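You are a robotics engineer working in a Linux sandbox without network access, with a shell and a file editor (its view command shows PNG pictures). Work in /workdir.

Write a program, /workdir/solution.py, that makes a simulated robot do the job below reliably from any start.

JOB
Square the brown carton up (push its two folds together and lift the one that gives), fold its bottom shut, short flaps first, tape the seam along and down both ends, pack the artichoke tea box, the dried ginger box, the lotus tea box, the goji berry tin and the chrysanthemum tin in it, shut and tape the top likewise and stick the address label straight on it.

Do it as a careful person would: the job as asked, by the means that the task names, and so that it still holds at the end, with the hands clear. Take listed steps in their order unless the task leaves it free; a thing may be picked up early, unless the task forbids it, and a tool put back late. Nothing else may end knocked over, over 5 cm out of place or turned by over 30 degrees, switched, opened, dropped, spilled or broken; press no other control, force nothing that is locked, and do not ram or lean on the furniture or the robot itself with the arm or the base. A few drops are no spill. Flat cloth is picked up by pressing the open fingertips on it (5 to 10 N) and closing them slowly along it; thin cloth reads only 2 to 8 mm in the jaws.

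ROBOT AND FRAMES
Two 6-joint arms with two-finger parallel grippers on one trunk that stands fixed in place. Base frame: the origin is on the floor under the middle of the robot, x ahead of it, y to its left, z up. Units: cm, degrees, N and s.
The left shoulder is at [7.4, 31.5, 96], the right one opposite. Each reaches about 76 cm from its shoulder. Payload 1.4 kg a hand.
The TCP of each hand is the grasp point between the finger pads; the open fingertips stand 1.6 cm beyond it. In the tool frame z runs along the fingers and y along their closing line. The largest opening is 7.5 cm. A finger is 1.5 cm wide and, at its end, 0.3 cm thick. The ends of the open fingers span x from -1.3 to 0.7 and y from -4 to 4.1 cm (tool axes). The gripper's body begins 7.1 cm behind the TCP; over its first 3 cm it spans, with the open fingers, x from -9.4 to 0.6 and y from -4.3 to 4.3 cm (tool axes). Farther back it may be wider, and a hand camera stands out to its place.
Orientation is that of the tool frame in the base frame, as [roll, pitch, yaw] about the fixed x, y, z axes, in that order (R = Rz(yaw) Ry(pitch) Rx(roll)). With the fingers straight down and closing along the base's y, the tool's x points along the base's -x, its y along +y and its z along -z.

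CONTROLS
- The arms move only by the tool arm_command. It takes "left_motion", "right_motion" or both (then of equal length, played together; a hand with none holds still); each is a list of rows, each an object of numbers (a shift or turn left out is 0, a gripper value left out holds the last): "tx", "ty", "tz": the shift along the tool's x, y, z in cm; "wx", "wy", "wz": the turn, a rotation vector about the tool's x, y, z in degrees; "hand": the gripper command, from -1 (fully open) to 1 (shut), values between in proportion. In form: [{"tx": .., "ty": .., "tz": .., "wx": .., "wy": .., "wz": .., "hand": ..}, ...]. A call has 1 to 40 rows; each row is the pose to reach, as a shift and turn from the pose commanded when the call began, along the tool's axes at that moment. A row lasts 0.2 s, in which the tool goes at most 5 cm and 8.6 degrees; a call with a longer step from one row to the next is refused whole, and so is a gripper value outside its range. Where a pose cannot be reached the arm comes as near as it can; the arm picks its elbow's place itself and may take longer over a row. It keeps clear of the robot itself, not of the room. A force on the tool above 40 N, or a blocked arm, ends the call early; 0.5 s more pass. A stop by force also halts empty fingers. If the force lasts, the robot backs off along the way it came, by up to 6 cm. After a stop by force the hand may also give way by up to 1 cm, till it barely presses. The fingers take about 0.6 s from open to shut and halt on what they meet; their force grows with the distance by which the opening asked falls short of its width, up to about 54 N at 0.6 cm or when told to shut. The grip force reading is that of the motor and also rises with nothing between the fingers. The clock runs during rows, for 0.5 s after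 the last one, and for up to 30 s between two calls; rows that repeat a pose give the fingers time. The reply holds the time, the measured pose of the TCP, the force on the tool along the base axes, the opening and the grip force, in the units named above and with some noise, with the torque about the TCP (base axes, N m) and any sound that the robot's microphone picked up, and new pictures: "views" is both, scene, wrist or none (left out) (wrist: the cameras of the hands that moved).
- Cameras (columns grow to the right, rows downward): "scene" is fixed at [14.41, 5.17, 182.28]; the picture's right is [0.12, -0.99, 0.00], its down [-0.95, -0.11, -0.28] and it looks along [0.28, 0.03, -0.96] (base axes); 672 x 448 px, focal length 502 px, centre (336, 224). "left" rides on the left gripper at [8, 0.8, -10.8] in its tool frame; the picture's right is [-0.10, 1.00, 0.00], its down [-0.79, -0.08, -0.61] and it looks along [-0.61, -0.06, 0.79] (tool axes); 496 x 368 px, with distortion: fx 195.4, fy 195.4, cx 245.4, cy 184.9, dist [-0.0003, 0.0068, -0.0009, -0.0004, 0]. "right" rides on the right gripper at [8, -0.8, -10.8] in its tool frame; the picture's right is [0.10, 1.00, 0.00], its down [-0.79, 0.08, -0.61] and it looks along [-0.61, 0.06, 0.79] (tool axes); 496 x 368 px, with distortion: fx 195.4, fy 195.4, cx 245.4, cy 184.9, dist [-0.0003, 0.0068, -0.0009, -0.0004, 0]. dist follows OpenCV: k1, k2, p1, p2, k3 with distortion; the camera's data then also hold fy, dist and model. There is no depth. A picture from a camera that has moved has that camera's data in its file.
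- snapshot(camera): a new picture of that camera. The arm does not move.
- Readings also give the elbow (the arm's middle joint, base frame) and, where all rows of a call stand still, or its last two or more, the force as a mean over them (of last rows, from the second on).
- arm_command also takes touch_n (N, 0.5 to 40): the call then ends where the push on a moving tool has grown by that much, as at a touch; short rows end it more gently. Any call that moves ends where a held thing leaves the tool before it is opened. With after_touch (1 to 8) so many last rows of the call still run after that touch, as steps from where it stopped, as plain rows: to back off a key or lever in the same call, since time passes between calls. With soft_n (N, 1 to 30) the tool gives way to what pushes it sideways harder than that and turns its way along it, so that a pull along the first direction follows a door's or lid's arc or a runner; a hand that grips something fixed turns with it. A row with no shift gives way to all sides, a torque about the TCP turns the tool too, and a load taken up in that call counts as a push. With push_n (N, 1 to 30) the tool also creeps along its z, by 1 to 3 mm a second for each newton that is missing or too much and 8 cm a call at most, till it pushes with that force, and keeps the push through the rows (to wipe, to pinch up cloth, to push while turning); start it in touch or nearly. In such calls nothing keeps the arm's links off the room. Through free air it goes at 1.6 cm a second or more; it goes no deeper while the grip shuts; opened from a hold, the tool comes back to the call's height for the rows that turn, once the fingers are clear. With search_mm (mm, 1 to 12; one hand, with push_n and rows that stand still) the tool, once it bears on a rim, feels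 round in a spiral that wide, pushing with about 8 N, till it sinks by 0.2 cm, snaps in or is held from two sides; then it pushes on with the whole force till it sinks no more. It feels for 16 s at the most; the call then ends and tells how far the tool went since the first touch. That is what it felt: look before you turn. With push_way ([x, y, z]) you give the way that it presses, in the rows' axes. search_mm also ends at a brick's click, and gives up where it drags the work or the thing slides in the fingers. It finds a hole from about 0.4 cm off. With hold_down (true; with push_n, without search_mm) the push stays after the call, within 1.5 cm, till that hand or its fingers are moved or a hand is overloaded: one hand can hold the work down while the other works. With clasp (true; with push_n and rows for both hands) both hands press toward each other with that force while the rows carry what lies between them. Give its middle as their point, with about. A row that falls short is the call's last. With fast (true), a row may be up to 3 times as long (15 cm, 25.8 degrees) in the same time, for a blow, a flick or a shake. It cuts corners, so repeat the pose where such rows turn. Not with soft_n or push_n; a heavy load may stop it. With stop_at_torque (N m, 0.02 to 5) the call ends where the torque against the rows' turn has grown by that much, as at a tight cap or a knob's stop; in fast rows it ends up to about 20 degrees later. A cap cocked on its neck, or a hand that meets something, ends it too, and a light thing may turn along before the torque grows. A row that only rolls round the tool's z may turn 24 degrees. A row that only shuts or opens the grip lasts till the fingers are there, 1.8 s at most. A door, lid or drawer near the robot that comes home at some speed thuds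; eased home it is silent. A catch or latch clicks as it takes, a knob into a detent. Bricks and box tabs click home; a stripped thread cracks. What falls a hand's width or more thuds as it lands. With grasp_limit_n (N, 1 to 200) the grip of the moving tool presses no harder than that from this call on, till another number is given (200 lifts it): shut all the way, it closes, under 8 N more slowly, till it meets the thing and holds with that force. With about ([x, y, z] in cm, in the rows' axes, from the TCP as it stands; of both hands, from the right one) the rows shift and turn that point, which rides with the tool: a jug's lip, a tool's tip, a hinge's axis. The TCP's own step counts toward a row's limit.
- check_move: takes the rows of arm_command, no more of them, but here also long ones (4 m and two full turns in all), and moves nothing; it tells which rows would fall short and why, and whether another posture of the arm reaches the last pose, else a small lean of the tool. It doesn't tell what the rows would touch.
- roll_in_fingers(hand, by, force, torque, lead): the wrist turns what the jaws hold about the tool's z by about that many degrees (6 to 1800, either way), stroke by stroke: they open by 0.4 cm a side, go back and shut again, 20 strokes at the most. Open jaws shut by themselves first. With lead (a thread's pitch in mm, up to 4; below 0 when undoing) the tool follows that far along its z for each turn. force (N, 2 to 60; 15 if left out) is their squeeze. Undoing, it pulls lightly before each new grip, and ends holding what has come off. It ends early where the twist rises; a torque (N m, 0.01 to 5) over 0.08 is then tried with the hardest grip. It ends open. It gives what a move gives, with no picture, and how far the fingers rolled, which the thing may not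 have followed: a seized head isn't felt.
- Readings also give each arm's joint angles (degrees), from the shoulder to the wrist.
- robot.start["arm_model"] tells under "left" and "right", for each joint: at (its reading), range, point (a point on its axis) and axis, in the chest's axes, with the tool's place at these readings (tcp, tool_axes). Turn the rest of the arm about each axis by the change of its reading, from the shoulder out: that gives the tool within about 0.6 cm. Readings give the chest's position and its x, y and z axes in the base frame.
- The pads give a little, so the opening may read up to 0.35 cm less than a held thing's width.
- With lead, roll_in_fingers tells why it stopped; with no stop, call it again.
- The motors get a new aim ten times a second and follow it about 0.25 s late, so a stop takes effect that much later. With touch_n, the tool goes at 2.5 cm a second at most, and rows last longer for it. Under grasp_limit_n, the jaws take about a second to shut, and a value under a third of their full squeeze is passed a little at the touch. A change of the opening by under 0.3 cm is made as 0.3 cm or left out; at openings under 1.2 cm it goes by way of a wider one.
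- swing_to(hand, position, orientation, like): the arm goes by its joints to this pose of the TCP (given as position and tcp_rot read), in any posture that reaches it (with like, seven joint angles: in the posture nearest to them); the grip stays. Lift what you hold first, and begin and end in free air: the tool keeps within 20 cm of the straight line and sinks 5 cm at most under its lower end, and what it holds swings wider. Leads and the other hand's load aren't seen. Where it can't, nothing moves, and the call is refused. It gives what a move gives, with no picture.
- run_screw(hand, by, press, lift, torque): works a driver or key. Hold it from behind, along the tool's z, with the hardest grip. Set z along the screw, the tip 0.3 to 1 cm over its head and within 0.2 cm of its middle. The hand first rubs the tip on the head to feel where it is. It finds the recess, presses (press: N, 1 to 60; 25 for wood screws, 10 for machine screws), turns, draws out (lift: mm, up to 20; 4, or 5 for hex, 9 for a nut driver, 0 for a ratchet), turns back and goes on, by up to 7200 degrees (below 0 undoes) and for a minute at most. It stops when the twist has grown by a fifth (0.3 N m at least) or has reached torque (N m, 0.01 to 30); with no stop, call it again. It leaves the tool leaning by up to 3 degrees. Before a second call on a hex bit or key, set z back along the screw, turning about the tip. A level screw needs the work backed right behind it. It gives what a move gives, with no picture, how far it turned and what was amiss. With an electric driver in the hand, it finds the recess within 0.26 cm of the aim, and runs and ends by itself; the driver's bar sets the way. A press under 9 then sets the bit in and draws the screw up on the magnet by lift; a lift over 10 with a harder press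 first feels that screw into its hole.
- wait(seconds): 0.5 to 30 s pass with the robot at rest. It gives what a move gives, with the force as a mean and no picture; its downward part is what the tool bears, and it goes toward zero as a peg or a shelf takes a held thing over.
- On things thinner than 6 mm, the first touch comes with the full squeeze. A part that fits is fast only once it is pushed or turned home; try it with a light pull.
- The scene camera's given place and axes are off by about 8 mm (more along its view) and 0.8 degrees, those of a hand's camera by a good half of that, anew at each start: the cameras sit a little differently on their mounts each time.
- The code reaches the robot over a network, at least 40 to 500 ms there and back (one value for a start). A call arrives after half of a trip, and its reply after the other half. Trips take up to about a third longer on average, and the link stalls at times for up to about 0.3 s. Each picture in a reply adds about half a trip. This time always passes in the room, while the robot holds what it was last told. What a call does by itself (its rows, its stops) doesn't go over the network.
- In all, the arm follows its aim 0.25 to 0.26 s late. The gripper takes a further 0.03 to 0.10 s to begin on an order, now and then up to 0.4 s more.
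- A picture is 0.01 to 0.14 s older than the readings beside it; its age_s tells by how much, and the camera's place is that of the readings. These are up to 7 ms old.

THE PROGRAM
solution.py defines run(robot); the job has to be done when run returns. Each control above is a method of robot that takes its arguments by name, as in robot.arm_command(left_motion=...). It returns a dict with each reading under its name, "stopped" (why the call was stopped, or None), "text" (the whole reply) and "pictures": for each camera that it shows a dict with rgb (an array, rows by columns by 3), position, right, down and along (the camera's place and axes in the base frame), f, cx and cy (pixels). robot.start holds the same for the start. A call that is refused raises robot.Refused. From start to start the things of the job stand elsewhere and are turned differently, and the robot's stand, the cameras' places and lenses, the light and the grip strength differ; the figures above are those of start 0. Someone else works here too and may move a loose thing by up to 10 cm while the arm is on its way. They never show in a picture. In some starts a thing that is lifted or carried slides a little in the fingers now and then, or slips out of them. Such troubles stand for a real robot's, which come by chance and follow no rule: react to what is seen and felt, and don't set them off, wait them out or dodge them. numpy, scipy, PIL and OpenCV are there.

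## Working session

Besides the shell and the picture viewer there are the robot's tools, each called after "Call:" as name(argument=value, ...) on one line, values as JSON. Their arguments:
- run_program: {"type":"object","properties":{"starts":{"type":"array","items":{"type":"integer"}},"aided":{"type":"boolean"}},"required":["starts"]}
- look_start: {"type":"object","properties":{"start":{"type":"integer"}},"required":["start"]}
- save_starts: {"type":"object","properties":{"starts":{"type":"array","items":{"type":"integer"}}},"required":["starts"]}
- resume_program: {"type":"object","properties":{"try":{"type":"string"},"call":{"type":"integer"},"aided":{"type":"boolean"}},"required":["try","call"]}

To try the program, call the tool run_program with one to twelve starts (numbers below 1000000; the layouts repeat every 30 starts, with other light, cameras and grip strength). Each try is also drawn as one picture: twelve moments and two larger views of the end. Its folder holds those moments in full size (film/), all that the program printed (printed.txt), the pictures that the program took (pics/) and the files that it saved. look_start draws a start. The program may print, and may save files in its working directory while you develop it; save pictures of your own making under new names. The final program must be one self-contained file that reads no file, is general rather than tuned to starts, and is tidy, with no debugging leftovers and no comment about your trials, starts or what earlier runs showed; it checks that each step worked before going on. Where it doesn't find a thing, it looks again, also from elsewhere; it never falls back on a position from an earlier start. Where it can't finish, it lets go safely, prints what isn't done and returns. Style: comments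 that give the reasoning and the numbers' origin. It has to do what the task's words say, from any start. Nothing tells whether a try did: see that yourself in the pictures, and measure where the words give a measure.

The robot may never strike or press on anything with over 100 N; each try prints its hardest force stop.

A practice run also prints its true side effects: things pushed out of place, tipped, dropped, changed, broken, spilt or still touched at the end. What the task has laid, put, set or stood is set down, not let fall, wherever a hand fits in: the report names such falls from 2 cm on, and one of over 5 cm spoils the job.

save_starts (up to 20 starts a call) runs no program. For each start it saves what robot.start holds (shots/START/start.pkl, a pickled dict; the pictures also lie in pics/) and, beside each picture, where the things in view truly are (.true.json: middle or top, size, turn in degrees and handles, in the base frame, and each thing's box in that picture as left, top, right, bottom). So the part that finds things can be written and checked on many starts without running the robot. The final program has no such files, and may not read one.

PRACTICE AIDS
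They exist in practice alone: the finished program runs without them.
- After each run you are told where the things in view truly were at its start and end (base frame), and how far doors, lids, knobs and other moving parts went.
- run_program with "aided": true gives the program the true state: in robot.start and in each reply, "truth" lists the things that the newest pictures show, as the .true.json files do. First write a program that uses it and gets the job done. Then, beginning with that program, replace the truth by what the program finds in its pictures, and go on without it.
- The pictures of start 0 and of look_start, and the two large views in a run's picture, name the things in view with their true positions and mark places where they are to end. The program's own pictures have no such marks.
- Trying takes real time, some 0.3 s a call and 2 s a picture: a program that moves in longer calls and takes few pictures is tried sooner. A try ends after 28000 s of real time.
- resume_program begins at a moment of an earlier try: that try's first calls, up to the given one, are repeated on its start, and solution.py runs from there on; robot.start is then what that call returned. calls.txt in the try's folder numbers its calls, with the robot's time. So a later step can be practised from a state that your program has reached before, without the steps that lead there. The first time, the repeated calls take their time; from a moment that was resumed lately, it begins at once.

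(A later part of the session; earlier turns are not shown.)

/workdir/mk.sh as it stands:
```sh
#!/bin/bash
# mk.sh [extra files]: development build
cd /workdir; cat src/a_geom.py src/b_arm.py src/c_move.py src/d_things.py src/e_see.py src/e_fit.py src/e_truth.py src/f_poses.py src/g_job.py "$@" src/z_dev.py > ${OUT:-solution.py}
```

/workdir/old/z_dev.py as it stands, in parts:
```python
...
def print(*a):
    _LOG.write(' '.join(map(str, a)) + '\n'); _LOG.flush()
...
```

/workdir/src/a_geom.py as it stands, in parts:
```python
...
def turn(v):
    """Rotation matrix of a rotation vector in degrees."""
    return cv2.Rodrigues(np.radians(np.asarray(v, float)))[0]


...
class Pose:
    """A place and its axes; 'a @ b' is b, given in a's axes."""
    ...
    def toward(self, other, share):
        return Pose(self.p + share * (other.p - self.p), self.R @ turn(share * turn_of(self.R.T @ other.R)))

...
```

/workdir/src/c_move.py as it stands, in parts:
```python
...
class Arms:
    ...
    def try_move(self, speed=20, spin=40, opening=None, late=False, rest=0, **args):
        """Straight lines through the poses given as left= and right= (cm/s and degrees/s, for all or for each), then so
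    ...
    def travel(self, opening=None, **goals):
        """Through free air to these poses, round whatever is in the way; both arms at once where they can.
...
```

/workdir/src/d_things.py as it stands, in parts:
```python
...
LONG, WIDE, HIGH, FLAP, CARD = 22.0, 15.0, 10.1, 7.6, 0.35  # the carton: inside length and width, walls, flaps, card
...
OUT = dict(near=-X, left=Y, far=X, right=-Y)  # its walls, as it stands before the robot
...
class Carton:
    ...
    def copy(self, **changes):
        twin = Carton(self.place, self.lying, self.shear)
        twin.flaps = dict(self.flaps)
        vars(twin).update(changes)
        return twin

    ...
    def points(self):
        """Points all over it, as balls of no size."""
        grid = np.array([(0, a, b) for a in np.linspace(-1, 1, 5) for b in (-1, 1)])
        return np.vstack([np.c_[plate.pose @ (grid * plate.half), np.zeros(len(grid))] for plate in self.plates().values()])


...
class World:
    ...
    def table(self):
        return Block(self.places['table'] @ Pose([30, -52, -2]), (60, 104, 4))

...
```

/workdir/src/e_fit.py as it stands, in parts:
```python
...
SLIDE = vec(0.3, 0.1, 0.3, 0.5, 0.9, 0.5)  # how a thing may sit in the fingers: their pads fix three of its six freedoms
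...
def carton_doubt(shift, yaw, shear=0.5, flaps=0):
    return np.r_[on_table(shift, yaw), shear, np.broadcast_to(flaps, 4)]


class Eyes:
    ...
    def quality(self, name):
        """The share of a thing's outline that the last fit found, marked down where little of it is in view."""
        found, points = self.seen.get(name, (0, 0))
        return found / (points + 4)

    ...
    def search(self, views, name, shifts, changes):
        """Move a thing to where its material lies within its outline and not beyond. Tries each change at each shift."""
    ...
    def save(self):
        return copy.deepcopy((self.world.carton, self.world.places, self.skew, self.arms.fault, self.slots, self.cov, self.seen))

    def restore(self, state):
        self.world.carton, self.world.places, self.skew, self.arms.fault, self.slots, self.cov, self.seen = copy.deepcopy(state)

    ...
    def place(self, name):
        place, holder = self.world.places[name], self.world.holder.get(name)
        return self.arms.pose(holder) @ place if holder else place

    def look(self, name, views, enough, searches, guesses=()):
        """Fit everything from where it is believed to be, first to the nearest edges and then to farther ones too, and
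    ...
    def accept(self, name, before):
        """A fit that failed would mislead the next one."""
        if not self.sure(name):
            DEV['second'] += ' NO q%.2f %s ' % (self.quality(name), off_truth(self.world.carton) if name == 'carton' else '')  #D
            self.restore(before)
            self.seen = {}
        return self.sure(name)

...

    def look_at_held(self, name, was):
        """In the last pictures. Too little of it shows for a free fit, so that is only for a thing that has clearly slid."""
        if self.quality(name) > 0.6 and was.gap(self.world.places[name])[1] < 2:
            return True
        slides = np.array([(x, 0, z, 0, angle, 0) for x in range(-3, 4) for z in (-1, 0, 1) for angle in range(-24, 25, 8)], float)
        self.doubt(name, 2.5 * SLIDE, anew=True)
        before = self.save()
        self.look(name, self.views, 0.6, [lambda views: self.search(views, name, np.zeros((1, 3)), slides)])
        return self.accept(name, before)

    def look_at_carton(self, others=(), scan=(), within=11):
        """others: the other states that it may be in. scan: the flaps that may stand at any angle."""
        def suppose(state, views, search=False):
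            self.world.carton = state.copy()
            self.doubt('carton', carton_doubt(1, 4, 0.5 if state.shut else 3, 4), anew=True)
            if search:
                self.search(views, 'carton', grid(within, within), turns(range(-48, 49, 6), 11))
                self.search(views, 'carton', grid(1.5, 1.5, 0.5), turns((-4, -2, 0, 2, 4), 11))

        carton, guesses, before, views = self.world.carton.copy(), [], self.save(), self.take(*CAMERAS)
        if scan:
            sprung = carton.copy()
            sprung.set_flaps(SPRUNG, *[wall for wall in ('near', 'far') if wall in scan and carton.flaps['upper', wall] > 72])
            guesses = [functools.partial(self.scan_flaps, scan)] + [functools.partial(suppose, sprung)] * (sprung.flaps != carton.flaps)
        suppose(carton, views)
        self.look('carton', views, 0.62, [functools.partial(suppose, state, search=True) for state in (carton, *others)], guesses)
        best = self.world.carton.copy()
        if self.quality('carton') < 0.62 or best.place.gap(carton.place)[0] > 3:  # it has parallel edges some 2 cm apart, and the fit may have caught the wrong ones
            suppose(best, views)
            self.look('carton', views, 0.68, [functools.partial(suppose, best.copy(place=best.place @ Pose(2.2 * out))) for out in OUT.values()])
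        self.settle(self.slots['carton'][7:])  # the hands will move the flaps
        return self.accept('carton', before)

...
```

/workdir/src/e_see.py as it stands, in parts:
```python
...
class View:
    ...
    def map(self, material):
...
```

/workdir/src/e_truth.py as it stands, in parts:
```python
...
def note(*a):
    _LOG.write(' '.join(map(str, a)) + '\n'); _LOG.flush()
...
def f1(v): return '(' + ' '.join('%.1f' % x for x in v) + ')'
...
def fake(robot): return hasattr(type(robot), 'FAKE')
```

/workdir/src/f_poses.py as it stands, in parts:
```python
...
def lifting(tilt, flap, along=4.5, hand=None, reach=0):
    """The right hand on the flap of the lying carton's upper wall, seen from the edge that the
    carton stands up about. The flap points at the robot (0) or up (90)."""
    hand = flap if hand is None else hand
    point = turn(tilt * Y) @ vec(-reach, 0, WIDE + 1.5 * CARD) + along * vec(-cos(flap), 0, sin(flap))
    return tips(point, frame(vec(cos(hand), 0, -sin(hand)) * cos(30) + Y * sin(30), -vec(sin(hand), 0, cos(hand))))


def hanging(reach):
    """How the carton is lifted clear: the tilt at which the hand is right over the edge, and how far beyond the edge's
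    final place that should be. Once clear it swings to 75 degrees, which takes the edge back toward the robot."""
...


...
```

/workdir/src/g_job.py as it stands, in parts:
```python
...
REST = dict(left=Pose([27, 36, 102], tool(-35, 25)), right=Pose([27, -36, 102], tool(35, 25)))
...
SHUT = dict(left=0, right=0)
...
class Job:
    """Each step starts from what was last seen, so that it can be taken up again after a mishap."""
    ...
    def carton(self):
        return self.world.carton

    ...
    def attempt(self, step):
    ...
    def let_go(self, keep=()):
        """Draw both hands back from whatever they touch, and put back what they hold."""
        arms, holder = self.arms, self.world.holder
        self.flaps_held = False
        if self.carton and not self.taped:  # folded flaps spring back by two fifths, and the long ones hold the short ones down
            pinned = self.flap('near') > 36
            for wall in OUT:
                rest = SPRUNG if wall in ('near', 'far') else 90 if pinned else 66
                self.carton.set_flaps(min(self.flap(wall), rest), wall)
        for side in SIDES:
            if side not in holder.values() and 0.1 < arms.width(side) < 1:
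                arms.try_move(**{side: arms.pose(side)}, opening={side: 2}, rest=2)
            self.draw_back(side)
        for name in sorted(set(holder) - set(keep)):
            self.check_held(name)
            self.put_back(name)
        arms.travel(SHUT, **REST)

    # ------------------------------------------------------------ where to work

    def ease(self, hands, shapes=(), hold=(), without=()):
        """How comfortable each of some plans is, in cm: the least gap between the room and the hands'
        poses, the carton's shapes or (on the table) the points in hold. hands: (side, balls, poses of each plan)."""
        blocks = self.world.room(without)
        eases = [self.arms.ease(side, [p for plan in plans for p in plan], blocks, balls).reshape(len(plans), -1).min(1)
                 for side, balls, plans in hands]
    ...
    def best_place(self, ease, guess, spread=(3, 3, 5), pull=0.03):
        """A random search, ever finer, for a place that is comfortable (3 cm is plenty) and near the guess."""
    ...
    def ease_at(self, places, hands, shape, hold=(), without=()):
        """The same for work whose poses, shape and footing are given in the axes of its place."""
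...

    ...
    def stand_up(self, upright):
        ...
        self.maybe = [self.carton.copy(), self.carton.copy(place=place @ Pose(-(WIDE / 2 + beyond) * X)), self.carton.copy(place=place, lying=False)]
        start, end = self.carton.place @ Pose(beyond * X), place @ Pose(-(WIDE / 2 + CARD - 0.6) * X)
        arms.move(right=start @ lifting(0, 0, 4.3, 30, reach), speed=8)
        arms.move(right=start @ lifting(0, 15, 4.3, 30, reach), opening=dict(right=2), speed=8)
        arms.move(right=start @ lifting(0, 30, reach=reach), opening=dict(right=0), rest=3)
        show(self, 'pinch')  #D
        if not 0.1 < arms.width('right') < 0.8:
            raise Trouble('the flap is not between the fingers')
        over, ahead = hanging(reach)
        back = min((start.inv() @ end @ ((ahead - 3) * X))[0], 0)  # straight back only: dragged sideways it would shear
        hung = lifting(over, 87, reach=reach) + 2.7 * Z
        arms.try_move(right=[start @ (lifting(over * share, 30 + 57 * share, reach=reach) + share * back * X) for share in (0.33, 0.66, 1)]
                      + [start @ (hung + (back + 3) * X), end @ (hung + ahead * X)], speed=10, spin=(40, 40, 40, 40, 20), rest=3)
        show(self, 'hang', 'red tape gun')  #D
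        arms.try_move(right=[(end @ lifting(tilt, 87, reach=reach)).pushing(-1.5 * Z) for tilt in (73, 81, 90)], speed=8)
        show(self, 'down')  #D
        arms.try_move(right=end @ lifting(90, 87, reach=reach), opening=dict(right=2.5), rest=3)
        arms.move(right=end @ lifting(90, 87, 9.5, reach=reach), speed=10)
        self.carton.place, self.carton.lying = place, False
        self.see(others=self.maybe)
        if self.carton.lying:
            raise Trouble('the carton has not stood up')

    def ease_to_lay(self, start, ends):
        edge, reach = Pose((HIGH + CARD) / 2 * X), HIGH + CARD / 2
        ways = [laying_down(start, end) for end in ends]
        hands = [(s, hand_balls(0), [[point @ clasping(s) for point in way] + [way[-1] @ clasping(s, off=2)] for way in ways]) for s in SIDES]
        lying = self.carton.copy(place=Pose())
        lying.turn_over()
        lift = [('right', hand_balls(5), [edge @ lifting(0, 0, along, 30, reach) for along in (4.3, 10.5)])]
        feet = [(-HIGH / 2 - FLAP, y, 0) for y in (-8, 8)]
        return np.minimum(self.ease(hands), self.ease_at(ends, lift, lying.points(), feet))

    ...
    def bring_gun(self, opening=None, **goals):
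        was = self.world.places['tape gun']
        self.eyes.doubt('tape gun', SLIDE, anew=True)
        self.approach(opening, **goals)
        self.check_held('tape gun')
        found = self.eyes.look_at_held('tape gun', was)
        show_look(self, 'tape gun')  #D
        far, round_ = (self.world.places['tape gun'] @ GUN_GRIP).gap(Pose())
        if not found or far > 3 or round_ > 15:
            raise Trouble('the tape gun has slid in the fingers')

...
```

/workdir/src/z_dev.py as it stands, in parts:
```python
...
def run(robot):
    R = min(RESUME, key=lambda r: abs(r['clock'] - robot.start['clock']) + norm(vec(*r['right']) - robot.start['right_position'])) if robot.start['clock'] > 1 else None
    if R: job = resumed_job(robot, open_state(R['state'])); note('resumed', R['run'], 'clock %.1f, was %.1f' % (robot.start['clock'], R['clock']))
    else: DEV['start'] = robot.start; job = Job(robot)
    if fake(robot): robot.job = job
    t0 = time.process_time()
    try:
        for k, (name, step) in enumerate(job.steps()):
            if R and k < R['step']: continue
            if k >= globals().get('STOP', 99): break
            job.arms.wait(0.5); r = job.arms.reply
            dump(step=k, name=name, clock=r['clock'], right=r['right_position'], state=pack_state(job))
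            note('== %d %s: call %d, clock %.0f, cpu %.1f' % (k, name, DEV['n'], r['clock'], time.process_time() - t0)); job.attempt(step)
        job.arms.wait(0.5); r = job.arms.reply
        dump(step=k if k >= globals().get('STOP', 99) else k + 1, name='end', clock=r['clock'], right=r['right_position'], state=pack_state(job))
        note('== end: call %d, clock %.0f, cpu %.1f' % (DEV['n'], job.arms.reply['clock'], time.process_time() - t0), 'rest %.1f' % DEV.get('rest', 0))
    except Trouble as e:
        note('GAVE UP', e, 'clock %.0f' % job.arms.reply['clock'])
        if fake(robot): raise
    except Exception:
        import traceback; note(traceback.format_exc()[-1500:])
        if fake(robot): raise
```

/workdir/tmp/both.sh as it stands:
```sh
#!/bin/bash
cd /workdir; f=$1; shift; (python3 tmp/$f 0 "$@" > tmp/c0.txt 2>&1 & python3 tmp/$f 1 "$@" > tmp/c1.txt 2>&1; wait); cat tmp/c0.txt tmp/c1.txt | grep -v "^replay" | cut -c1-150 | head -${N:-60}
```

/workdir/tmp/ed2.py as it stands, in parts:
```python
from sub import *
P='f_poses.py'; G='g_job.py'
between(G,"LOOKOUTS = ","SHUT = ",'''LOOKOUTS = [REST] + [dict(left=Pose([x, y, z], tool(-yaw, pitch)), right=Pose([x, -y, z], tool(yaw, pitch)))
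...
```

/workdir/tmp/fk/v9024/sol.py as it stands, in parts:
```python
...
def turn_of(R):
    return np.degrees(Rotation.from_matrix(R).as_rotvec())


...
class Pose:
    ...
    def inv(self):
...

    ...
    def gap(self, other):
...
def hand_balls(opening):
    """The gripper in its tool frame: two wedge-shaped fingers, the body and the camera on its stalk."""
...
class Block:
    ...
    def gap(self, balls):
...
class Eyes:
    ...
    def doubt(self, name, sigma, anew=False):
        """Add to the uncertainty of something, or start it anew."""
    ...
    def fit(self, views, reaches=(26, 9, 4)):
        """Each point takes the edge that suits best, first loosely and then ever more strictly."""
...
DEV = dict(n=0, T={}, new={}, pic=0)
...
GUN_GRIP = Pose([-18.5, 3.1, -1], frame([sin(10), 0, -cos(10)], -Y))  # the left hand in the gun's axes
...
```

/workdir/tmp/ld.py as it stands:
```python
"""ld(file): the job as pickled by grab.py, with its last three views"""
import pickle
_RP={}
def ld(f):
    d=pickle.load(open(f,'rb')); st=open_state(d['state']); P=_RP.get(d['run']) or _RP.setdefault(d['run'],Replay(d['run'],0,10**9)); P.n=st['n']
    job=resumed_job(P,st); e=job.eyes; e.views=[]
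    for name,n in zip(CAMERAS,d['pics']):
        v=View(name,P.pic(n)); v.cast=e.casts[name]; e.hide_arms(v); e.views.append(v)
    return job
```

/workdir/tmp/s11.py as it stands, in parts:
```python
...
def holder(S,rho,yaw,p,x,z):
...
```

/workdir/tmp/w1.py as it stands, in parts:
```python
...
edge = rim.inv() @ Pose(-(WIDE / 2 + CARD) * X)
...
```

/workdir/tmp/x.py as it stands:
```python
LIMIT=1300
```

```bash
cd /workdir && cat > tmp/t.py <<'E'
import sys,glob,re
exec(open('/workdir/tmp/sol.py').read()); exec(open('/workdir/tmp/rp.py').read()); exec(open('/workdir/tmp/ld.py').read())
key=lambda f:[int(x) for x in re.findall(r'\d+',f)]
F=sorted(glob.glob('/workdir/tmp/gr/gun_*.pkl'),key=key); half=int(sys.argv[1]); G=F[:len(F)//2] if half==0 else F[len(F)//2:]
last=None
for i,f in enumerate(G):
    job=ld(f); e=job.eyes; w=job.world; n=key(f)
    was=last[1] if last and last[0][:2]==n[:2] and n[2]-last[0][2]<15 else GUN_GRIP.inv()
    w.places['tape gun']=was; e.doubt('tape gun',SLIDE,anew=True); e.doubt('carton',carton_doubt(1,4,.5,4),anew=True)
    e.look('carton',e.views,.62,[]); g=w.places['tape gun']@GUN_GRIP; last=n,w.places['tape gun']; o=''; b=e.save()
    for v in e.views:
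        e.restore(b); e.fit([v],(4,)); s=e.seen.get('tape gun',(0,0)); o+=' %.2f/%-3d'%(s[0]/(s[1]+1e-9),s[1])
    print(f.split('start')[1][:-4].ljust(7),'%4.1f'%turn_of(g.R)[1],o,end=' | ' if i%3<2 else '\n')
E
N=90 tmp/both.sh t.py
```

```text
2_133    0.8  0.94/22  0.62/66  0.00/0   | 2_145    0.1  1.00/10  0.68/59  0.03/30  | 3_131    0.1  0.95/48  0.56/68  0.00/0  
3_143   -0.2  1.00/38  0.69/49  0.08/29  | 3_411   -0.0  0.96/38  0.59/70  0.00/0   | 3_423   -1.6  1.00/32  0.68/58  0.06/31 
7_163   -0.3  0.84/26  0.64/61  0.00/0   | 7_175   -0.5  0.89/28  0.64/52  0.07/24  | 7_422   -0.1  0.96/27  0.69/61  0.00/0  
7_434   -0.1  0.89/28  0.64/50  0.07/30  | 11_133  -0.3  0.99/37  0.68/66  0.00/0   | 11_145  -0.1  0.97/25  0.60/60  0.09/34 
11_416   0.0  0.98/29  0.66/65  0.00/0   | 11_428  -0.1  0.99/22  0.60/59  0.11/33  | 13_161   0.4  0.91/31  0.66/61  0.00/0  
13_173   0.6  0.84/23  0.58/53  0.04/34  | 13_421  -0.2  0.98/33  0.64/61  0.00/0   | 13_433  -0.2  0.92/24  0.60/54  0.08/29 
17_133   0.4  1.00/16  0.66/62  0.00/0   | 17_145   0.6  1.00/12  0.51/47  0.03/31  | 17_391   0.1  1.00/20  0.68/61  0.00/0   | 17_403   0.1  1.00/13
18_143  -0.4  1.00/4   0.65/55  0.06/32  | 18_182  -0.1  1.00/5   0.63/54  0.07/34  | 21_161   0.1  0.88/34  0.56/60  0.00/0  
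21_173   0.0  0.90/32  0.44/46  0.06/29  | 21_420   0.1  0.90/38  0.57/64  0.00/0   | 21_432   0.0  0.87/31  0.27/46  0.04/33 
22_132  -0.0  0.94/52  0.66/68  0.00/0   | 22_144  -0.2  0.97/47  0.52/58  0.05/33  | 22_389  -0.3  0.98/41  0.63/67  0.00/0  
22_401  -0.7  0.95/33  0.61/61  0.05/31  | 23_151  -0.2  0.84/49  0.67/69  0.00/0   | 23_163  -0.4  0.92/33  0.68/64  0.05/31 
23_409  -0.4  0.92/37  0.59/70  0.00/0   | 23_421  -0.4  1.00/31  0.68/64  0.08/32  | 24_132  -0.5  0.96/70  0.69/67  0.00/0  
24_144  -0.8  0.95/65  0.59/57  0.02/33  | 24_391  -3.8  0.94/57  0.76/69  0.00/0   | 24_403  -5.2  0.97/52  0.74/67  0.02/35 
```

```bash
cd /workdir && python3 - <<'E'
def sub(f,a,b):
    s=open('src/'+f).read(); assert s.count(a)==1,(f,a,s.count(a)); open('src/'+f,'w').write(s.replace(a,b))
s=open('src/e_fit.py').read(); i=s.index('    def look_at_held'); j=s.index('    def look_at_carton')
s=s[:i]+'''    def look_at_held(self, name, was):
        """In the last pictures. Too little of it shows for a free fit, so that is only for a thing that has clearly slid."""
        views = [view for view in self.views if view.name in ('scene', self.world.holder[name])]
        slides = np.array([(x, 0, z, 0, angle, 0) for x in range(-3, 4) for z in (-1, 0, 1) for angle in range(-24, 25, 8)], float)
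        self.world.places[name] = was
        for sigma in (SLIDE, 2.5 * SLIDE):
            self.doubt(name, sigma, anew=True)
            before = self.save()
            self.look(name, views, 0.5, [lambda views: self.search(views, name, np.zeros((1, 3)), slides)])
            if was.gap(self.world.places[name])[1] < 2:
                break
        return self.accept(name, before)

'''+s[j:]
open('src/e_fit.py','w').write(s)
sub('g_job.py','''        self.eyes.doubt('tape gun', SLIDE, anew=True)
''','')
E
cat > tmp/t.py <<'E'
import sys,glob,re
exec(open('/workdir/tmp/sol.py').read()); exec(open('/workdir/tmp/rp.py').read()); exec(open('/workdir/tmp/ld.py').read())
key=lambda f:[int(x) for x in re.findall(r'\d+',f)]
F=sorted(glob.glob('/workdir/tmp/gr/gun_*.pkl'),key=key); half=int(sys.argv[1]); G=F[:len(F)//2] if half==0 else F[len(F)//2:]
last=None
for i,f in enumerate(G):
    job=ld(f); e=job.eyes; w=job.world; n=key(f)
    was=last[1] if last and last[0][:2]==n[:2] and n[2]-last[0][2]<15 else GUN_GRIP.inv()
    ok=e.look_at_held('tape gun',was); h=w.places['tape gun']@GUN_GRIP
    last=n,w.places['tape gun']
    print(f.split('start')[1][:-4].ljust(7),'q%.2f %4.1f'%(e.quality('tape gun'),turn_of(h.R)[1]),DEV['second'],'' if ok else 'NO',end=' | ' if i%5<4 else '\n')
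E
N=90 tmp/both.sh t.py; grep -c "out |" runs/034_start*/log.txt | tr '\n' ' ' | sed 's/runs.034_start//g; s/.log.txt//g'; grep -h -B1 " out |" runs/034_start*/log.txt | grep -c " NO "
```

```text
2_133   q0.66  0.7 0/2  | 2_145   q0.70 -0.0 0/2  | 3_131   q0.71  0.1 0/2  | 3_143   q0.77 -0.2 0/2  | 3_411   q0.69 -0.0 0/2 
3_423   q0.75 -1.6 1/2  | 7_163   q0.67 -0.3 1/2  | 7_175   q0.72 -0.6 1/2  | 7_422   q0.74 -0.0 0/2  | 7_434   q0.74 -0.4 1/2 
11_133  q0.76 -0.2 0/2  | 11_145  q0.69  0.0 1/2  | 11_416  q0.74 -0.0 1/2  | 11_428  q0.68 -0.1 1/2  | 13_161  q0.72  0.4 0/2 
13_173  q0.64  0.5 1/2  | 13_421  q0.73 -0.2 0/2  | 13_433  q0.69 -0.2 1/2  | 17_133  q0.71  0.4 1/2  | 17_145  q0.58  0.6 1/2 
17_391  q0.70  0.2 0/2  | 17_403  q0.58  0.2 0/2  | 18_131  q0.69 -0.1 0/2  | 18_143  q0.64 -0.4 1/2  | 18_182  q0.57 -0.2 0/2 
21_161  q0.66  0.0 1/2  | 21_173  q0.64 -0.4 0/2  | 21_420  q0.68  0.1 1/2  | 21_432  q0.53 -0.1 1/2  | 22_132  q0.76 -0.0 0/2 
22_144  q0.69 -0.2 0/2  | 22_389  q0.73 -0.3 1/2  | 22_401  q0.74 -0.7 0/2  | 23_151  q0.71 -0.2 0/2  | 23_163  q0.72 -0.4 1/2 
23_409  q0.71 -0.6 0/2  | 23_421  q0.74 -0.8 0/2  | 24_132  q0.80 -0.5 0/2  | 24_144  q0.76 -0.8 1/2  | 24_391  q0.82 -5.0 0/2 
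24_403  q0.82 -5.6 0/2  | 
11:5 13:5 17:5 18:0 2:3 21:5 22:5 23:5 24:5 3:5 6:0 7:5 4
```

```bash
cd /workdir && cat > src/z_run.py <<'E'


def run(robot):
    job = Job(robot)
    steps = job.steps()
    for done, (_, step) in enumerate(steps):
        try:
            job.attempt(step)
        except Trouble as trouble:
            job.give_up()
            print('Stopped, as %s. Not done: %s.' % (trouble, ', '.join(dict.fromkeys(name for name, _ in steps[done:]))))
            return
    print('The carton is packed, taped and labelled.')
E
python3 - <<'E'
def sub(f,a,b):
    s=open('src/'+f).read(); assert s.count(a)==1,(f,a,s.count(a)); open('src/'+f,'w').write(s.replace(a,b))
sub('g_job.py','''        arms.travel(SHUT, **REST)

    # ------------------------------------------------------------ where to work
''','''        arms.travel(SHUT, **REST)

    def give_up(self):
        for _ in range(3):
            with contextlib.suppress(Trouble):
                return self.let_go()

    # ------------------------------------------------------------ where to work
''')
sub('z_dev.py',"        if fake(robot): raise\n    except Exception:","        if fake(robot): raise\n        job.give_up()\n    except Exception:")
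E
cat > fin.sh <<'E'
#!/bin/bash
# fin.sh : the final build, without the development layer
cd /workdir; cat src/a_doc.py src/a_geom.py src/b_arm.py src/c_move.py src/d_things.py src/e_see.py src/e_fit.py src/f_poses.py src/g_job.py src/z_run.py | grep -v '#D$' > ${OUT:-solution.py}
python3 - ${OUT:-solution.py} <<'P'
import sys,ast,builtins,re
src=open(sys.argv[1]).read(); t=ast.parse(src)
stored={n.id for n in ast.walk(t) if isinstance(n,ast.Name) and not isinstance(n.ctx,ast.Load)}|{n.name for n in ast.walk(t) if isinstance(n,(ast.FunctionDef,ast.ClassDef))}|{n.arg for n in ast.walk(t) if isinstance(n,ast.arg)}|{(a.asname or a.name) for n in ast.walk(t) if isinstance(n,(ast.Import,ast.ImportFrom)) for a in n.names}|{n.name for n in ast.walk(t) if isinstance(n,ast.ExceptHandler)}
used={n.id for n in ast.walk(t) if isinstance(n,ast.Name) and isinstance(n.ctx,ast.Load)}|{n.attr for n in ast.walk(t) if isinstance(n,ast.Attribute) and isinstance(n.ctx,ast.Load)}
print('undefined:',{n.id for n in ast.walk(t) if isinstance(n,ast.Name)}-stored-set(dir(builtins)))
print('unused:',sorted(n for n in stored-used if n and not n.startswith('_')), 'lines',src.count('\n'),'longest',max(map(len,src.split('\n'))))
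P
E
chmod +x fin.sh; cat > src/a_doc.py <<'E'
"""Squares a flat carton up, folds and tapes its bottom, packs it, shuts and tapes its top and labels it.

The parts, in this order: geometry; the arms' shape and reach; moving the soft arms; the things; pictures;
finding things; how the hands stand for each piece of work; the job. Units are cm, degrees, N and s.
"""
E
OUT=tmp/final.py ./fin.sh; ./mk.sh tmp/x.py; cat fk.sh; (time ./fk.sh 0:15 15:30 300) 2>&1 | cut -c1-170 | tail -40
```

```text
undefined: set()
unused: ['run'] lines 2233 longest 165
#!/bin/bash
cd /workdir; (python3 tmp/fake.py $1 -v > tmp/f1.txt 2>&1 &  python3 tmp/fake.py $2 -v > tmp/f2.txt 2>&1; wait); cat tmp/f1.txt tmp/f2.txt | grep -E "^[0-9]+ t|Error|Trouble|line " | sed 's/fold_long_f/FL/g; s/put_in/PI/g; s/put_gun_bac/PG/g; s/push_folds/PF/g; s/ [A-Za-z]*:arms=[2-9][.0-9]*//g; s/ PI:l.\(10x10x6\|8x5x4\)=0[.0-9]*//g' | cut -c1-${3:-250}
0 t265 E 3.0 3.0 1.0 G run_gun:arms=1.2 brace:arms=1.2
  File "/workdir/tmp/fake.py", line 76, in <module>
  File "/workdir/solution.py", line 2381, in run
  File "/workdir/solution.py", line 1540, in attempt
  File "/workdir/solution.py", line 2144, in tape
  File "/workdir/solution.py", line 2206, in check_tape
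AttributeError: 'FakeEyes' object has no attribute 'tint'
15 t266 E 1.5 1.9 1.0 G run_gun:arms=1.2 brace:arms=1.2
  File "/workdir/tmp/fake.py", line 76, in <module>
  File "/workdir/solution.py", line 2381, in run
  File "/workdir/solution.py", line 1540, in attempt
  File "/workdir/solution.py", line 2144, in tape
  File "/workdir/solution.py", line 2206, in check_tape
AttributeError: 'FakeEyes' object has no attribute 'tint'

real	0m4.767s
user	0m8.518s
sys	0m0.425s
```

```bash
cd /workdir && cat tmp/fake.py | cut -c1-220
```

```text
"""offline stand-in: python tmp/fake.py STARTS [-v]: kinematics + clearance only"""
import sys,pickle,json,os,glob,importlib.util,numpy as np,re
d='/workdir/tmp/fk/%d'%os.getpid(); os.makedirs(d,exist_ok=True); os.chdir(d)
sp=importlib.util.spec_from_file_location('sol','/workdir/solution.py'); S=importlib.util.module_from_spec(sp); sp.loader.exec_module(S)
from scipy.spatial.transform import Rotation
S.STIFFNESS=S.STIFFNESS*1e4
class Refused(Exception): pass
def truth(n):
    L=lambda k:{t['name']:t for f in sorted(glob.glob('/workdir/shots/%d/pics/000_*.true.json'%k)) for t in json.load(open(f))['things']}
    T,N=L(n),L(29); sh=np.round((np.array(T['lotus tea box']['centre'])-N['lotus tea box']['centre'])/5)*5 if n not in(2,24) else np.array([-5*(n==2),0,0])
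    for k in('red tape gun','brown carton',*S.GOODS):
        if k not in T: T[k]=dict(N[k],centre=(N[k]['centre']+sh).tolist())
    T['back wall']=dict(name='back wall',now=178)
    return [t for k,t in T.items() if not k.startswith('brown carton ')]
class FakeEyes:
    def __init__(s,robot,arms,world):
        s.arms,s.world,s.seen=arms,world,{}; s.T={t['name']:t for t in robot.start['truth']}
        s.mount={h:arms.read[h].inv()@S.View(h,robot.start['pictures'][h]).read for h in S.SIDES}
    def survey(s):
        S.DEV['T']=dict(s.T); w=s.world; P=w.places
        for k in S.LOOSE: P[k]=S.thing_truth(k)
        P['address label']=S.Pose(P['address label'].p,S.turn(S.wrap(S.yaw_of(P['address label']),180)*S.Z)); P['label feeder']=P['address label']@S.FEEDER_PLACE
        P['table']=S.spot(*(np.round((P['tape gun'].p[:2]-[34.4,14.9])/5)*5+[29.9,47.5]),0); P['instruction board']=P['table']@S.Pose([37.8,-55.1,0])
        w.carton=S.carton_truth(S.Carton(S.spot(42,-6,0))); S.DEV['T']={}; return []
    def look_at_carton(s,*a,**k): s.arms.robot.t+=2; return True
    look_at=look_at_held=look_at_carton
    def doubt(s,*a,**k): pass
    save=restore=doubt
    place=S.Eyes.place
    def shows(s,m,p,n): return np.ones(len(p))
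    def sure(s,n): return True
    def take(s,*a): pass
S.Eyes=FakeEyes; S.show_look=S.film=lambda *a:None; S.pack_state=lambda j:None; S.ATTEMPTS=1
class Fake:
    Refused=Refused; FAKE=1
    def __init__(s,n):
        s.start=pickle.load(open('/workdir/shots/%d/start.pkl'%n,'rb')); s.start['truth']=truth(n)
        s.K={h:S.Chain(s.start,h) for h in S.SIDES}; s.T={h:s.K[h].pose(np.array(s.start[h+'_joint angles'])[S.JOINTS]) for h in S.SIDES}; s.w={h:7.5 for h in S.SIDES}; s.t=0
        s.T={h:S.Pose(s.start[h+'_position'],Rotation.from_euler('xyz',s.start[h+'_tcp_rot'],degrees=True).as_matrix()) for h in S.SIDES}
    def reply(s,text='',stopped=None):
        r=dict(s.start,text=text,stopped=stopped,clock=s.t); r.pop('truth')
        for h in S.SIDES:
            T=s.T[h]; r[h+'_position']=T.p.tolist(); r[h+'_tcp_rot']=Rotation.from_matrix(T.R).as_euler('xyz',degrees=True).tolist(); r[h+'_joint angles']=np.insert(s.K[h].solve([T])[0],2,0).tolist(); r[h+'_width']=s.w[h
        return r
    def snapshot(s,camera): s.t+=.2; return s.reply()
    def wait(s,seconds): s.t+=seconds; return s.reply()
    def swing_to(s,**k): return s.reply()
    def arm_command(s,left_motion=None,right_motion=None,**kw):
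        M={h:m for h,m in(('left',left_motion),('right',right_motion)) if m}; n=len(next(iter(M.values()))); W={}; B={}; w=s.job.world
        f=sys._getframe(); names=[]
        while f: names.append((f.f_code.co_name,f.f_lineno,f.f_locals)); f=f.f_back
        top=[x for x in names if x[2].get('self') is s.job][0]; travel=any(x[0]=='travel' for x in names)
        for h in S.SIDES:
            P=[s.T[h]@S.Pose([r['tx'],r['ty'],r['tz']],S.turn([r['wx'],r['wy'],r['wz']])) for r in M[h]] if h in M else [s.T[h]]*n
            for a,b in zip([s.T[h]]+P,P):
                dd,an=a.gap(b)
                if dd>5 or an>8.6: raise Refused('long row %s %.1f %.1f'%(h,dd,an))
            s.T[h]=P[-1]
            if h in M and 'hand' in M[h][-1]:
                s.w[h]=(1-M[h][-1]['hand'])*3.75
                if s.w[h]==0 and not travel: s.w[h]={'stand_up':.3,'pinch':.3,'take_gun':2.2,'put_in':S.GRIPPED.get(top[2].get('name')),'take_label':.02}.get(top[0],0)
            Q=s.K[h].solve(P); B[h]=s.K[h].body(Q,np.vstack([S.hand_balls(s.w[h]),s.job.arms.held[h]]))
            if h not in M: continue
            m=np.minimum(Q-s.K[h].low,s.K[h].high-Q).min(0); W['%s j%d'%(h[0],m.argmin()+1)]=(m.min(),4)
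            near=[] if travel else {'put_in':[top[2].get('name')],'put_back':[top[2].get('name')],'take_gun':['tape gun'],'reach_for':[top[2].get('name'),'label feeder'],'take_label':['address label','label feeder'],'sti
            for b in w.room(without=near): W['%s %s'%(h[0],'x'.join('%.0f'%v for v in b.half*2))]=min(W.get('%s %s'%(h[0],'x'.join('%.0f'%v for v in b.half*2)),(99,0)),(b.gap(B[h][:,4:]).min(),.5))
            if w.carton:
                W[h[0]+' table']=(w.table().gap(B[h][:,4:]).min(),1 if travel else -1.6)
                if travel: W[h[0]+' carton']=(min(b.gap(B[h][:,4:]).min() for b in w.carton.plates().values()),1)
        W['arms']=(S.gap_between(B['left'],B['right']).min(),3)
        s.t+=.2*n+.8; bad=' '.join('%s=%.1f'%(k,v) for k,(v,lim) in W.items() if v<lim)
        return s.reply('CLEAR %s:%d%s '%(top[0],top[1],'T'*travel)+bad if bad else '')
if __name__=='__main__':
    for n in eval('[%s]'%sys.argv[1]) if ':' not in sys.argv[1] else range(*map(int,sys.argv[1].split(':'))):
        f=Fake(n); S._LOG.seek(0); S._LOG.truncate(); S.DEV.update(n=0,T={})
        try: S.run(f)
        finally:
            L=open('log.txt').read().split('\n'); worst={}
            if '-v' in sys.argv: print('\n'.join(l for l in L if re.search('CLEAR|place|==|route|grasp|TROUBLE',l)))
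            for a in L:
                m=re.search(r'CLEAR (\w+):\d+(T?) (.*)',a)
                for k,v in re.findall(r'([a-z]+ ?[\w]*)=(-?[\d.]+)',m[3]) if m else []: key=m[1][:11]+m[2]+':'+k.replace(' ','.'); worst[key]=min(worst.get(key,99),float(v))
            print(n,'t%.0f'%f.t,'E',*[l.split('ease ')[1] for l in L if l.startswith('place')],'G',*[l.split('ease ')[1] for l in L if l.startswith('grasp')],*['%s=%.1f'%k for k in worst.items()],flush=True)
```

```bash
cd /workdir && sed -i 's/    def shows(s,m,p,n): return np.ones(len(p))/&\n    def tint(s,p,a,n): return np.ones(len(p))/' tmp/fake.py && (time ./fk.sh 0:15 15:30 300) 2>&1 | sed 's/ run_gun:arms=1.[0-9]//; s/ brace:arms=1.[0-9]//; s/ E .* G / G /' | cut -c1-210 | tail -40
```

```text
0 t746 G 0.8 1.8 0.9 1.5 1.6 5.7 reach_for:l.11x11x6=0.3 reach_for:l.8x5x4=0.4 approachT:l.j4=3.7 reach_forT:l.j4=3.8 PI:l.5x5x4=-0.4 stick_label:arms=2.3
1 t747 G 0.6 1.7 0.9 2.1 1.7 1.3 reach_for:l.11x11x6=0.1 reach_for:l.8x5x4=0.4 approachT:l.j4=3.7 PI:l.5x5x4=-0.4 stick_label:arms=2.3
2 t734 G 0.9 0.4 2.4 1.3 3.3 4.4 drag_into_p:r.11x8x0=0.5 reach_forT:l.carton=0.8 reach_for:l.11x11x6=0.4 PI:l.11x11x6=0.4 stick_label:arms=2.2
3 t745 G 0.7 1.5 1.0 2.2 1.5 4.3 drag_into_p:r.11x8x0=0.0 reach_for:l.11x11x6=0.2 reach_for:l.8x5x4=0.5 approachT:l.j4=3.9 reach_forT:l.j4=3.8 PI:l.5x5x4=-0.4 stick_label:arms=2.2
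4 t733 G 0.7 1.1 1.0 2.2 1.2 2.0 PF:l.11x11x6=-0.0 stand_up:r.j4=3.5 reach_for:l.11x11x6=0.2 reach_for:l.8x5x4=0.2 approachT:l.j4=3.9 reach_forT:l.j4=3.7 PI:l.5x5x4=-0.5 stick_label:arms=2.2
5 t745 G 0.5 2.5 1.0 2.2 1.5 5.1 stand_up:r.j3=-10.0 reach_for:l.11x11x6=0.0 reach_for:l.8x5x4=0.5 approachT:l.j4=3.8 reach_forT:l.j4=3.9 PI:l.5x5x4=-0.4 stick_label:arms=2.2
6 t745 G 0.7 2.5 0.9 2.2 1.6 3.1 stand_up:r.j3=-10.0 reach_for:l.11x11x6=0.2 PI:l.j4=1.6 reach_for:l.8x5x4=0.4 PI:l.5x5x4=-0.4 stick_label:arms=2.3
7 t734 G 0.7 1.4 1.0 2.2 1.7 2.6 approachT:r.24x84x5=0.2 PF:l.11x11x6=-0.1 PF:r.24x84x5=0.2 PF:r.11x8x0=-0.4 PF:r.12x12x8=-0.7 overbend:l.11x11x6=-0.1 overbend:l.5x5x4=0.1 stand_up:r.j4=1.5 reach_for:l.11x11x6=
8 t746 G 0.5 1.8 1.0 1.9 1.8 5.9 reach_for:l.11x11x6=0.0 approachT:l.j4=3.8 reach_forT:l.j4=3.8 PI:l.5x5x4=-0.4 stick_label:arms=2.3
9 t748 G 0.7 1.9 1.0 2.2 1.5 5.9 reach_for:l.11x11x6=0.2 reach_for:l.8x5x4=0.5 approachT:l.j4=3.7 reach_forT:l.j4=3.8 PI:l.5x5x4=-0.4 stick_label:arms=2.3
10 t744 G 0.5 1.8 1.0 1.9 1.8 5.2 reach_for:l.11x11x6=0.0 approachT:l.j4=3.8 reach_forT:l.j4=3.8 PI:l.5x5x4=-0.4 stick_label:arms=2.2
11 t745 G 0.5 2.0 1.0 2.5 1.8 5.4 stand_up:r.j3=-10.0 reach_for:l.11x11x6=-0.0 reach_for:l.8x5x4=0.5 approachT:l.j4=3.8 PI:l.5x5x4=-0.4 stick_label:arms=2.3
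12 t748 G 0.7 2.0 1.0 2.2 1.5 6.4 reach_for:l.11x11x6=0.2 reach_for:l.8x5x4=0.5 approachT:l.j4=3.7 reach_forT:l.j4=3.8 PI:l.5x5x4=-0.5 stick_label:arms=2.3
13 t734 G 0.6 1.7 1.0 2.2 1.4 3.3 stand_up:r.j4=-14.0 reach_for:l.11x11x6=0.1 reach_for:l.8x5x4=0.5 reach_forT:l.j4=3.8 PI:l.5x5x4=-0.4 stick_label:arms=2.3
14 t744 G 0.5 1.8 1.0 1.9 1.8 5.8 reach_for:l.11x11x6=0.0 approachT:l.j4=3.8 reach_forT:l.j4=3.8 PI:l.5x5x4=-0.4 stick_label:arms=2.3
15 t744 G 0.6 1.7 1.0 2.2 1.5 5.1 reach_for:l.11x11x6=0.1 reach_for:l.8x5x4=0.5 approachT:l.j4=3.8 PI:l.5x5x4=-0.4 stick_label:arms=2.2
16 t745 G 0.5 2.0 1.0 2.5 1.8 5.0 stand_up:r.j3=-3.2 reach_for:l.11x11x6=-0.0 reach_for:l.8x5x4=0.5 reach_forT:l.j4=3.9 approachT:l.j4=3.7 PI:l.5x5x4=-0.4 stick_label:arms=2.3
17 t734 G 0.4 1.4 1.0 2.2 1.8 4.4 PF:l.11x11x6=-0.0 reach_for:l.11x11x6=-0.1 reach_for:l.8x5x4=0.5 reach_forT:l.j4=3.8 PI:l.5x5x4=-0.4 stick_label:arms=2.3
18 t750 G 0.5 1.5 1.0 1.4 1.6 4.0 reach_for:l.11x11x6=0.0 approachT:l.j4=4.0 PI:l.5x5x4=-0.4 stick_label:arms=2.3
19 t732 G 0.8 1.5 1.0 2.0 1.7 2.9 reach_for:l.11x11x6=0.3 reach_for:l.8x5x4=0.4 PI:l.5x5x4=-0.3 stick_label:arms=2.3
20 t746 G 0.7 1.5 0.9 2.1 1.5 5.1 reach_for:l.11x11x6=0.2 reach_for:l.8x5x4=0.4 approachT:l.j4=3.8 reach_forT:l.j4=3.7 PI:l.5x5x4=-0.3 stick_label:arms=2.3
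21 t732 G 0.5 1.8 1.0 2.2 1.6 1.4 PF:l.11x11x6=0.0 PF:r.11x8x0=0.4 stand_up:r.j3=-10.0 reach_for:l.11x11x6=0.0 PI:l.5x5x4=-0.4 stick_label:arms=2.2
22 t746 G 0.7 2.5 0.9 1.6 1.5 3.5 surveyT:l.j4=2.8 drag_into_p:r.11x8x0=-0.2 stand_up:r.j4=0.6 reach_for:l.11x11x6=0.2 reach_for:l.8x5x4=0.4 PI:l.5x5x4=-0.3 stick_label:arms=2.3
23 t746 G 0.5 2.0 0.9 2.1 1.5 4.6 reach_for:l.11x11x6=-0.0 reach_for:l.8x5x4=0.4 approachT:l.j4=3.7 reach_forT:l.j4=3.8 PI:l.5x5x4=-0.4 stick_label:arms=2.3
24 t748 G 0.9 2.0 1.0 2.5 1.5 4.6 reach_for:l.8x5x4=0.4 approachT:l.j4=3.8 reach_forT:l.j4=3.7 PI:l.5x5x4=-0.3 stick_label:arms=2.3
25 t750 G 0.7 2.0 1.0 2.2 1.5 3.3 reach_for:l.11x11x6=0.2 reach_for:l.8x5x4=0.5 approachT:l.j4=3.7 reach_forT:l.j4=3.8 PI:l.5x5x4=-0.5 stick_label:arms=2.3
26 t749 G 0.7 2.0 1.0 2.2 1.5 5.8 reach_for:l.11x11x6=0.2 reach_for:l.8x5x4=0.5 approachT:l.j4=3.7 reach_forT:l.j4=3.8 PI:l.5x5x4=-0.4 stick_label:arms=2.3
27 t748 G 0.7 2.0 1.0 2.2 1.5 5.8 reach_for:l.11x11x6=0.2 reach_for:l.8x5x4=0.5 approachT:l.j4=3.7 reach_forT:l.j4=3.8 PI:l.5x5x4=-0.4 stick_label:arms=2.3
28 t749 G 0.7 2.0 1.0 2.2 1.5 5.8 reach_for:l.11x11x6=0.2 reach_for:l.8x5x4=0.5 approachT:l.j4=3.7 reach_forT:l.j4=3.8 PI:l.5x5x4=-0.5 stick_label:arms=2.3
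29 t748 G 0.7 2.0 1.0 2.2 1.5 5.8 reach_for:l.11x11x6=0.2 reach_for:l.8x5x4=0.5 approachT:l.j4=3.6 reach_forT:l.j4=3.8 PI:l.5x5x4=-0.4 stick_label:arms=2.3

real	2m34.684s
user	4m53.340s
sys	0m6.979s
```

```bash
cd /workdir && python3 - <<'E'
def sub(f,a,b):
    s=open('src/'+f).read(); assert s.count(a)==1,(f,a,s.count(a)); open('src/'+f,'w').write(s.replace(a,b))
sub('g_job.py','''        over, ahead = hanging(reach)
        back = min((start.inv() @ end @ ((ahead - 3) * X))[0], 0)  # straight back only: dragged sideways it would shear
        hung = lifting(over, 87, reach=reach) + 2.7 * Z
        arms.try_move(right=[start @ (lifting(over * share, 30 + 57 * share, reach=reach) + share * back * X) for share in (0.33, 0.66, 1)]
                      + [start @ (hung + (back + 3) * X), end @ (hung + ahead * X)], speed=10, spin=(40, 40, 40, 40, 20), rest=3)
''','''        arms.try_move(right=self.way_up(start, end, reach), speed=10, spin=(40, 40, 40, 40, 20), rest=3)
''')
sub('g_job.py','''    def ease_to_lay(self, start, ends):
''','''    def way_up(self, start, end, reach):
        """While it tilts, its far edge drags on the table. Dragged sideways it would shear, so as much
        of that as the arm's reach allows is left for when it hangs. start and end are places of that edge."""
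        def ease(places):
            sideways = [abs(start.toward(place, 0.5).R[:, 1] @ (place.p - start.p)) for place in places]
            return np.minimum(self.ease_at(places, [('right', hand_balls(0), [tilting[-1], hung + 3 * X])], shape), 1) - 0.15 * np.array(sideways)

        (over, ahead), shares = hanging(reach), (0.33, 0.66, 1)
        tilting = [lifting(over * share, 30 + 57 * share, reach=reach) for share in shares]
        hung, shape = tilting[-1] + 2.7 * Z, self.carton.copy(place=Pose(R=turn(over * Y)) @ start.inv() @ self.carton.place).points()
        clear, _ = self.best_place(ease, end @ Pose((ahead - 3) * X))
        note('  clear', f1((start.toward(clear, .5).R.T @ (clear.p - start.p))[:2]), 'was', f1((start.toward(end, .5).R.T @ (end @ ((ahead - 3) * X) - start.p))[:2]))  #D
        return [start.toward(clear, share) @ pose for share, pose in zip(shares, tilting)] + [clear @ (hung + 3 * X), end @ (hung + ahead * X)]

    def ease_to_lay(self, start, ends):
''')
E
./mk.sh /dev/null; echo 'STOP=3' > tmp/s.py; ./mk.sh tmp/s.py; sed -i "s/'CLEAR|place|==|route|grasp|TROUBLE'/'CLEAR|place|==|route|grasp|TROUBLE|clear'/" tmp/fake.py; ./fk.sh 0:15 15:30 300 | grep -o "^[0-9]* \|stand_up[^ ]*" | tr '\n' ' '; echo; cat tmp/f1.txt tmp/f2.txt | grep -B1 "^  clear" | grep -v "^--" | paste - - | sed 's/place //' | cut -c1-90
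```

```text
0  1  2  3  4  5  6  7  8  9  10  11  12  13  14  15  16  17  18  19  20  21  22  23  24  25  26  27  28  29  
(40.6 4.8 -34.2) ease 1.0	  clear (-20.7 0.0) was (-20.4 -2.7)
(39.6 5.5 -34.1) ease 1.0	  clear (-19.3 -0.0) was (-17.9 -2.9)
(40.0 2.6 -35.1) ease 1.0	  clear (-20.0 -0.0) was (-20.3 -0.3)
(39.7 1.5 -38.2) ease 1.0	  clear (-20.6 -0.0) was (-21.1 1.4)
(38.9 3.2 -33.8) ease 1.0	  clear (-17.9 -0.0) was (-17.7 -0.8)
(37.0 7.6 -27.7) ease 1.0	  clear (-23.3 -0.0) was (-18.9 -5.6)
(34.8 10.1 -30.1) ease 0.9	  clear (-21.8 -0.4) was (-15.4 -7.7)
(39.2 5.6 -30.4) ease 1.0	  clear (-17.4 -0.0) was (-16.7 -3.7)
(40.7 2.6 -35.9) ease 1.0	  clear (-19.6 -0.0) was (-20.4 -0.6)
(38.4 0.5 -44.1) ease 1.0	  clear (-23.5 0.0) was (-23.3 4.1)
(40.1 4.7 -30.8) ease 1.0	  clear (-20.8 0.0) was (-20.1 -3.1)
(34.9 9.8 -25.2) ease 1.0	  clear (-25.3 0.1) was (-17.5 -6.4)
(38.6 2.0 -40.8) ease 1.0	  clear (-23.6 -0.0) was (-22.9 1.9)
(34.5 8.7 -27.6) ease 1.0	  clear (-18.2 0.0) was (-13.2 -6.4)
(40.5 4.6 -33.9) ease 1.0	  clear (-20.8 -0.0) was (-20.6 -2.6)
(39.1 3.4 -36.4) ease 1.0	  clear (-21.6 0.0) was (-20.7 -0.5)
(37.4 8.1 -31.4) ease 1.0	  clear (-23.8 -0.1) was (-19.4 -5.0)
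(38.0 0.9 -45.5) ease 1.0	  clear (-22.2 -0.0) was (-21.2 2.7)
(41.5 -2.9 -45.6) ease 1.0	  clear (-20.4 -0.0) was (-21.0 5.2)
(38.6 2.0 -40.8) ease 1.0	  clear (-22.3 -0.0) was (-21.7 1.9)
(38.6 1.1 -38.9) ease 1.0	  clear (-20.9 0.0) was (-20.6 2.3)
(36.3 9.0 -30.8) ease 1.0	  clear (-20.4 -0.1) was (-16.0 -6.2)
(40.9 4.1 -35.0) ease 1.0	  clear (-19.8 0.0) was (-20.4 -2.0)
(40.8 2.6 -36.8) ease 1.0	  clear (-18.4 0.0) was (-19.4 -0.4)
(38.4 0.6 -44.4) ease 1.0	  clear (-23.6 0.0) was (-23.3 4.0)
(39.6 1.3 -39.1) ease 1.0	  clear (-22.9 0.0) was (-23.4 1.8)
(39.1 0.8 -35.5) ease 1.0	  clear (-24.4 0.0) was (-24.5 1.7)
(38.4 0.0 -39.6) ease 1.0	  clear (-23.4 -0.0) was (-23.4 3.5)
(39.1 0.8 -35.5) ease 1.0	  clear (-24.4 0.0) was (-24.5 1.7)
(38.4 0.0 -39.6) ease 1.0	  clear (-23.4 -0.0) was (-23.4 3.5)
```

```bash
cd /workdir && python3 - <<'E'
def sub(f,a,b):
    s=open('src/'+f).read(); assert s.count(a)==1,(f,a,s.count(a)); open('src/'+f,'w').write(s.replace(a,b))
sub('g_job.py','''        hung, shape = tilting[-1] + 2.7 * Z, self.carton.copy(place=Pose(R=turn(over * Y)) @ start.inv() @ self.carton.place).points()
''','''        hung, top = tilting[-1] + 2.7 * Z, math.hypot(reach, WIDE) * Z
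        tilted = Pose(R=turn(over * Y)) @ start.inv() @ self.carton.place
        swung = Pose(top + (3, 0, 2.7), turn((75 - over) * Y)) @ Pose(-top) @ tilted
        shape = np.vstack([self.carton.copy(place=place).points() for place in (tilted, swung)])
''')
E
./mk.sh tmp/s.py;  ./fk.sh 0:15 15:30 300 | grep -o "stand_up[^ ]*" | tr '\n' ' '; echo; cat tmp/f1.txt tmp/f2.txt | grep -B1 "^  clear" | grep -v "^--" | paste - - | sed 's/place //' | cut -c1-90 | awk 'NR%1==0' | grep -nv "0.0) was"
```

```text
7:(34.8 10.1 -30.1) ease 0.9	  clear (-21.8 -0.4) was (-15.4 -7.7)
12:(33.9 9.6 -23.2) ease 1.0	  clear (-26.1 -0.1) was (-17.5 -6.4)
17:(37.4 8.1 -31.4) ease 1.0	  clear (-23.8 -0.1) was (-19.4 -5.0)
22:(36.3 9.0 -30.8) ease 1.0	  clear (-20.4 -0.1) was (-16.0 -6.2)
```

```bash
cd /workdir && cat tmp/smoke.py | cut -c1-200 | head -30; ./mk.sh tmp/x.py; (time RUN=034_start3 tmp/both.sh smoke.py) 2>&1 | tail -30
```

```text
import os; os.environ['EXTRA']=os.environ.get('EXTRA','/dev/null')
exec(open('/workdir/tmp/sol.py').read()); exec(open('/workdir/tmp/rp.py').read())
import traceback
R=os.environ.get('RUN','033_start35'); old=R<'034'
for step in range(int(sys.argv[1])+int(os.environ.get("FROM",0)),12 if old else 16,2):
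    try: st=state(R,step)
    except Exception: print(step,'no state'); continue
    job=resumed_job(Replay(R,st['n'],st['n']+70),st)
    if old and job.carton: job.site=job.carton.place
    try: job.attempt(job.steps()[step+4*(old and step>7)][1]); print(step,'done')
    except (Done,Trouble) as e: print(step,type(e).__name__,e)
    except Exception: print(step,traceback.format_exc()[-400:])
0 done
2 done
4 Done 
6 done
8 done
10 done
12 done
14 done
1 done
3 done
5 done
7 done
9 Trouble the dried ginger box has slipped out
11 done
13 Done 
15 done

real	1m9.272s
user	2m14.420s
sys	0m2.122s
```

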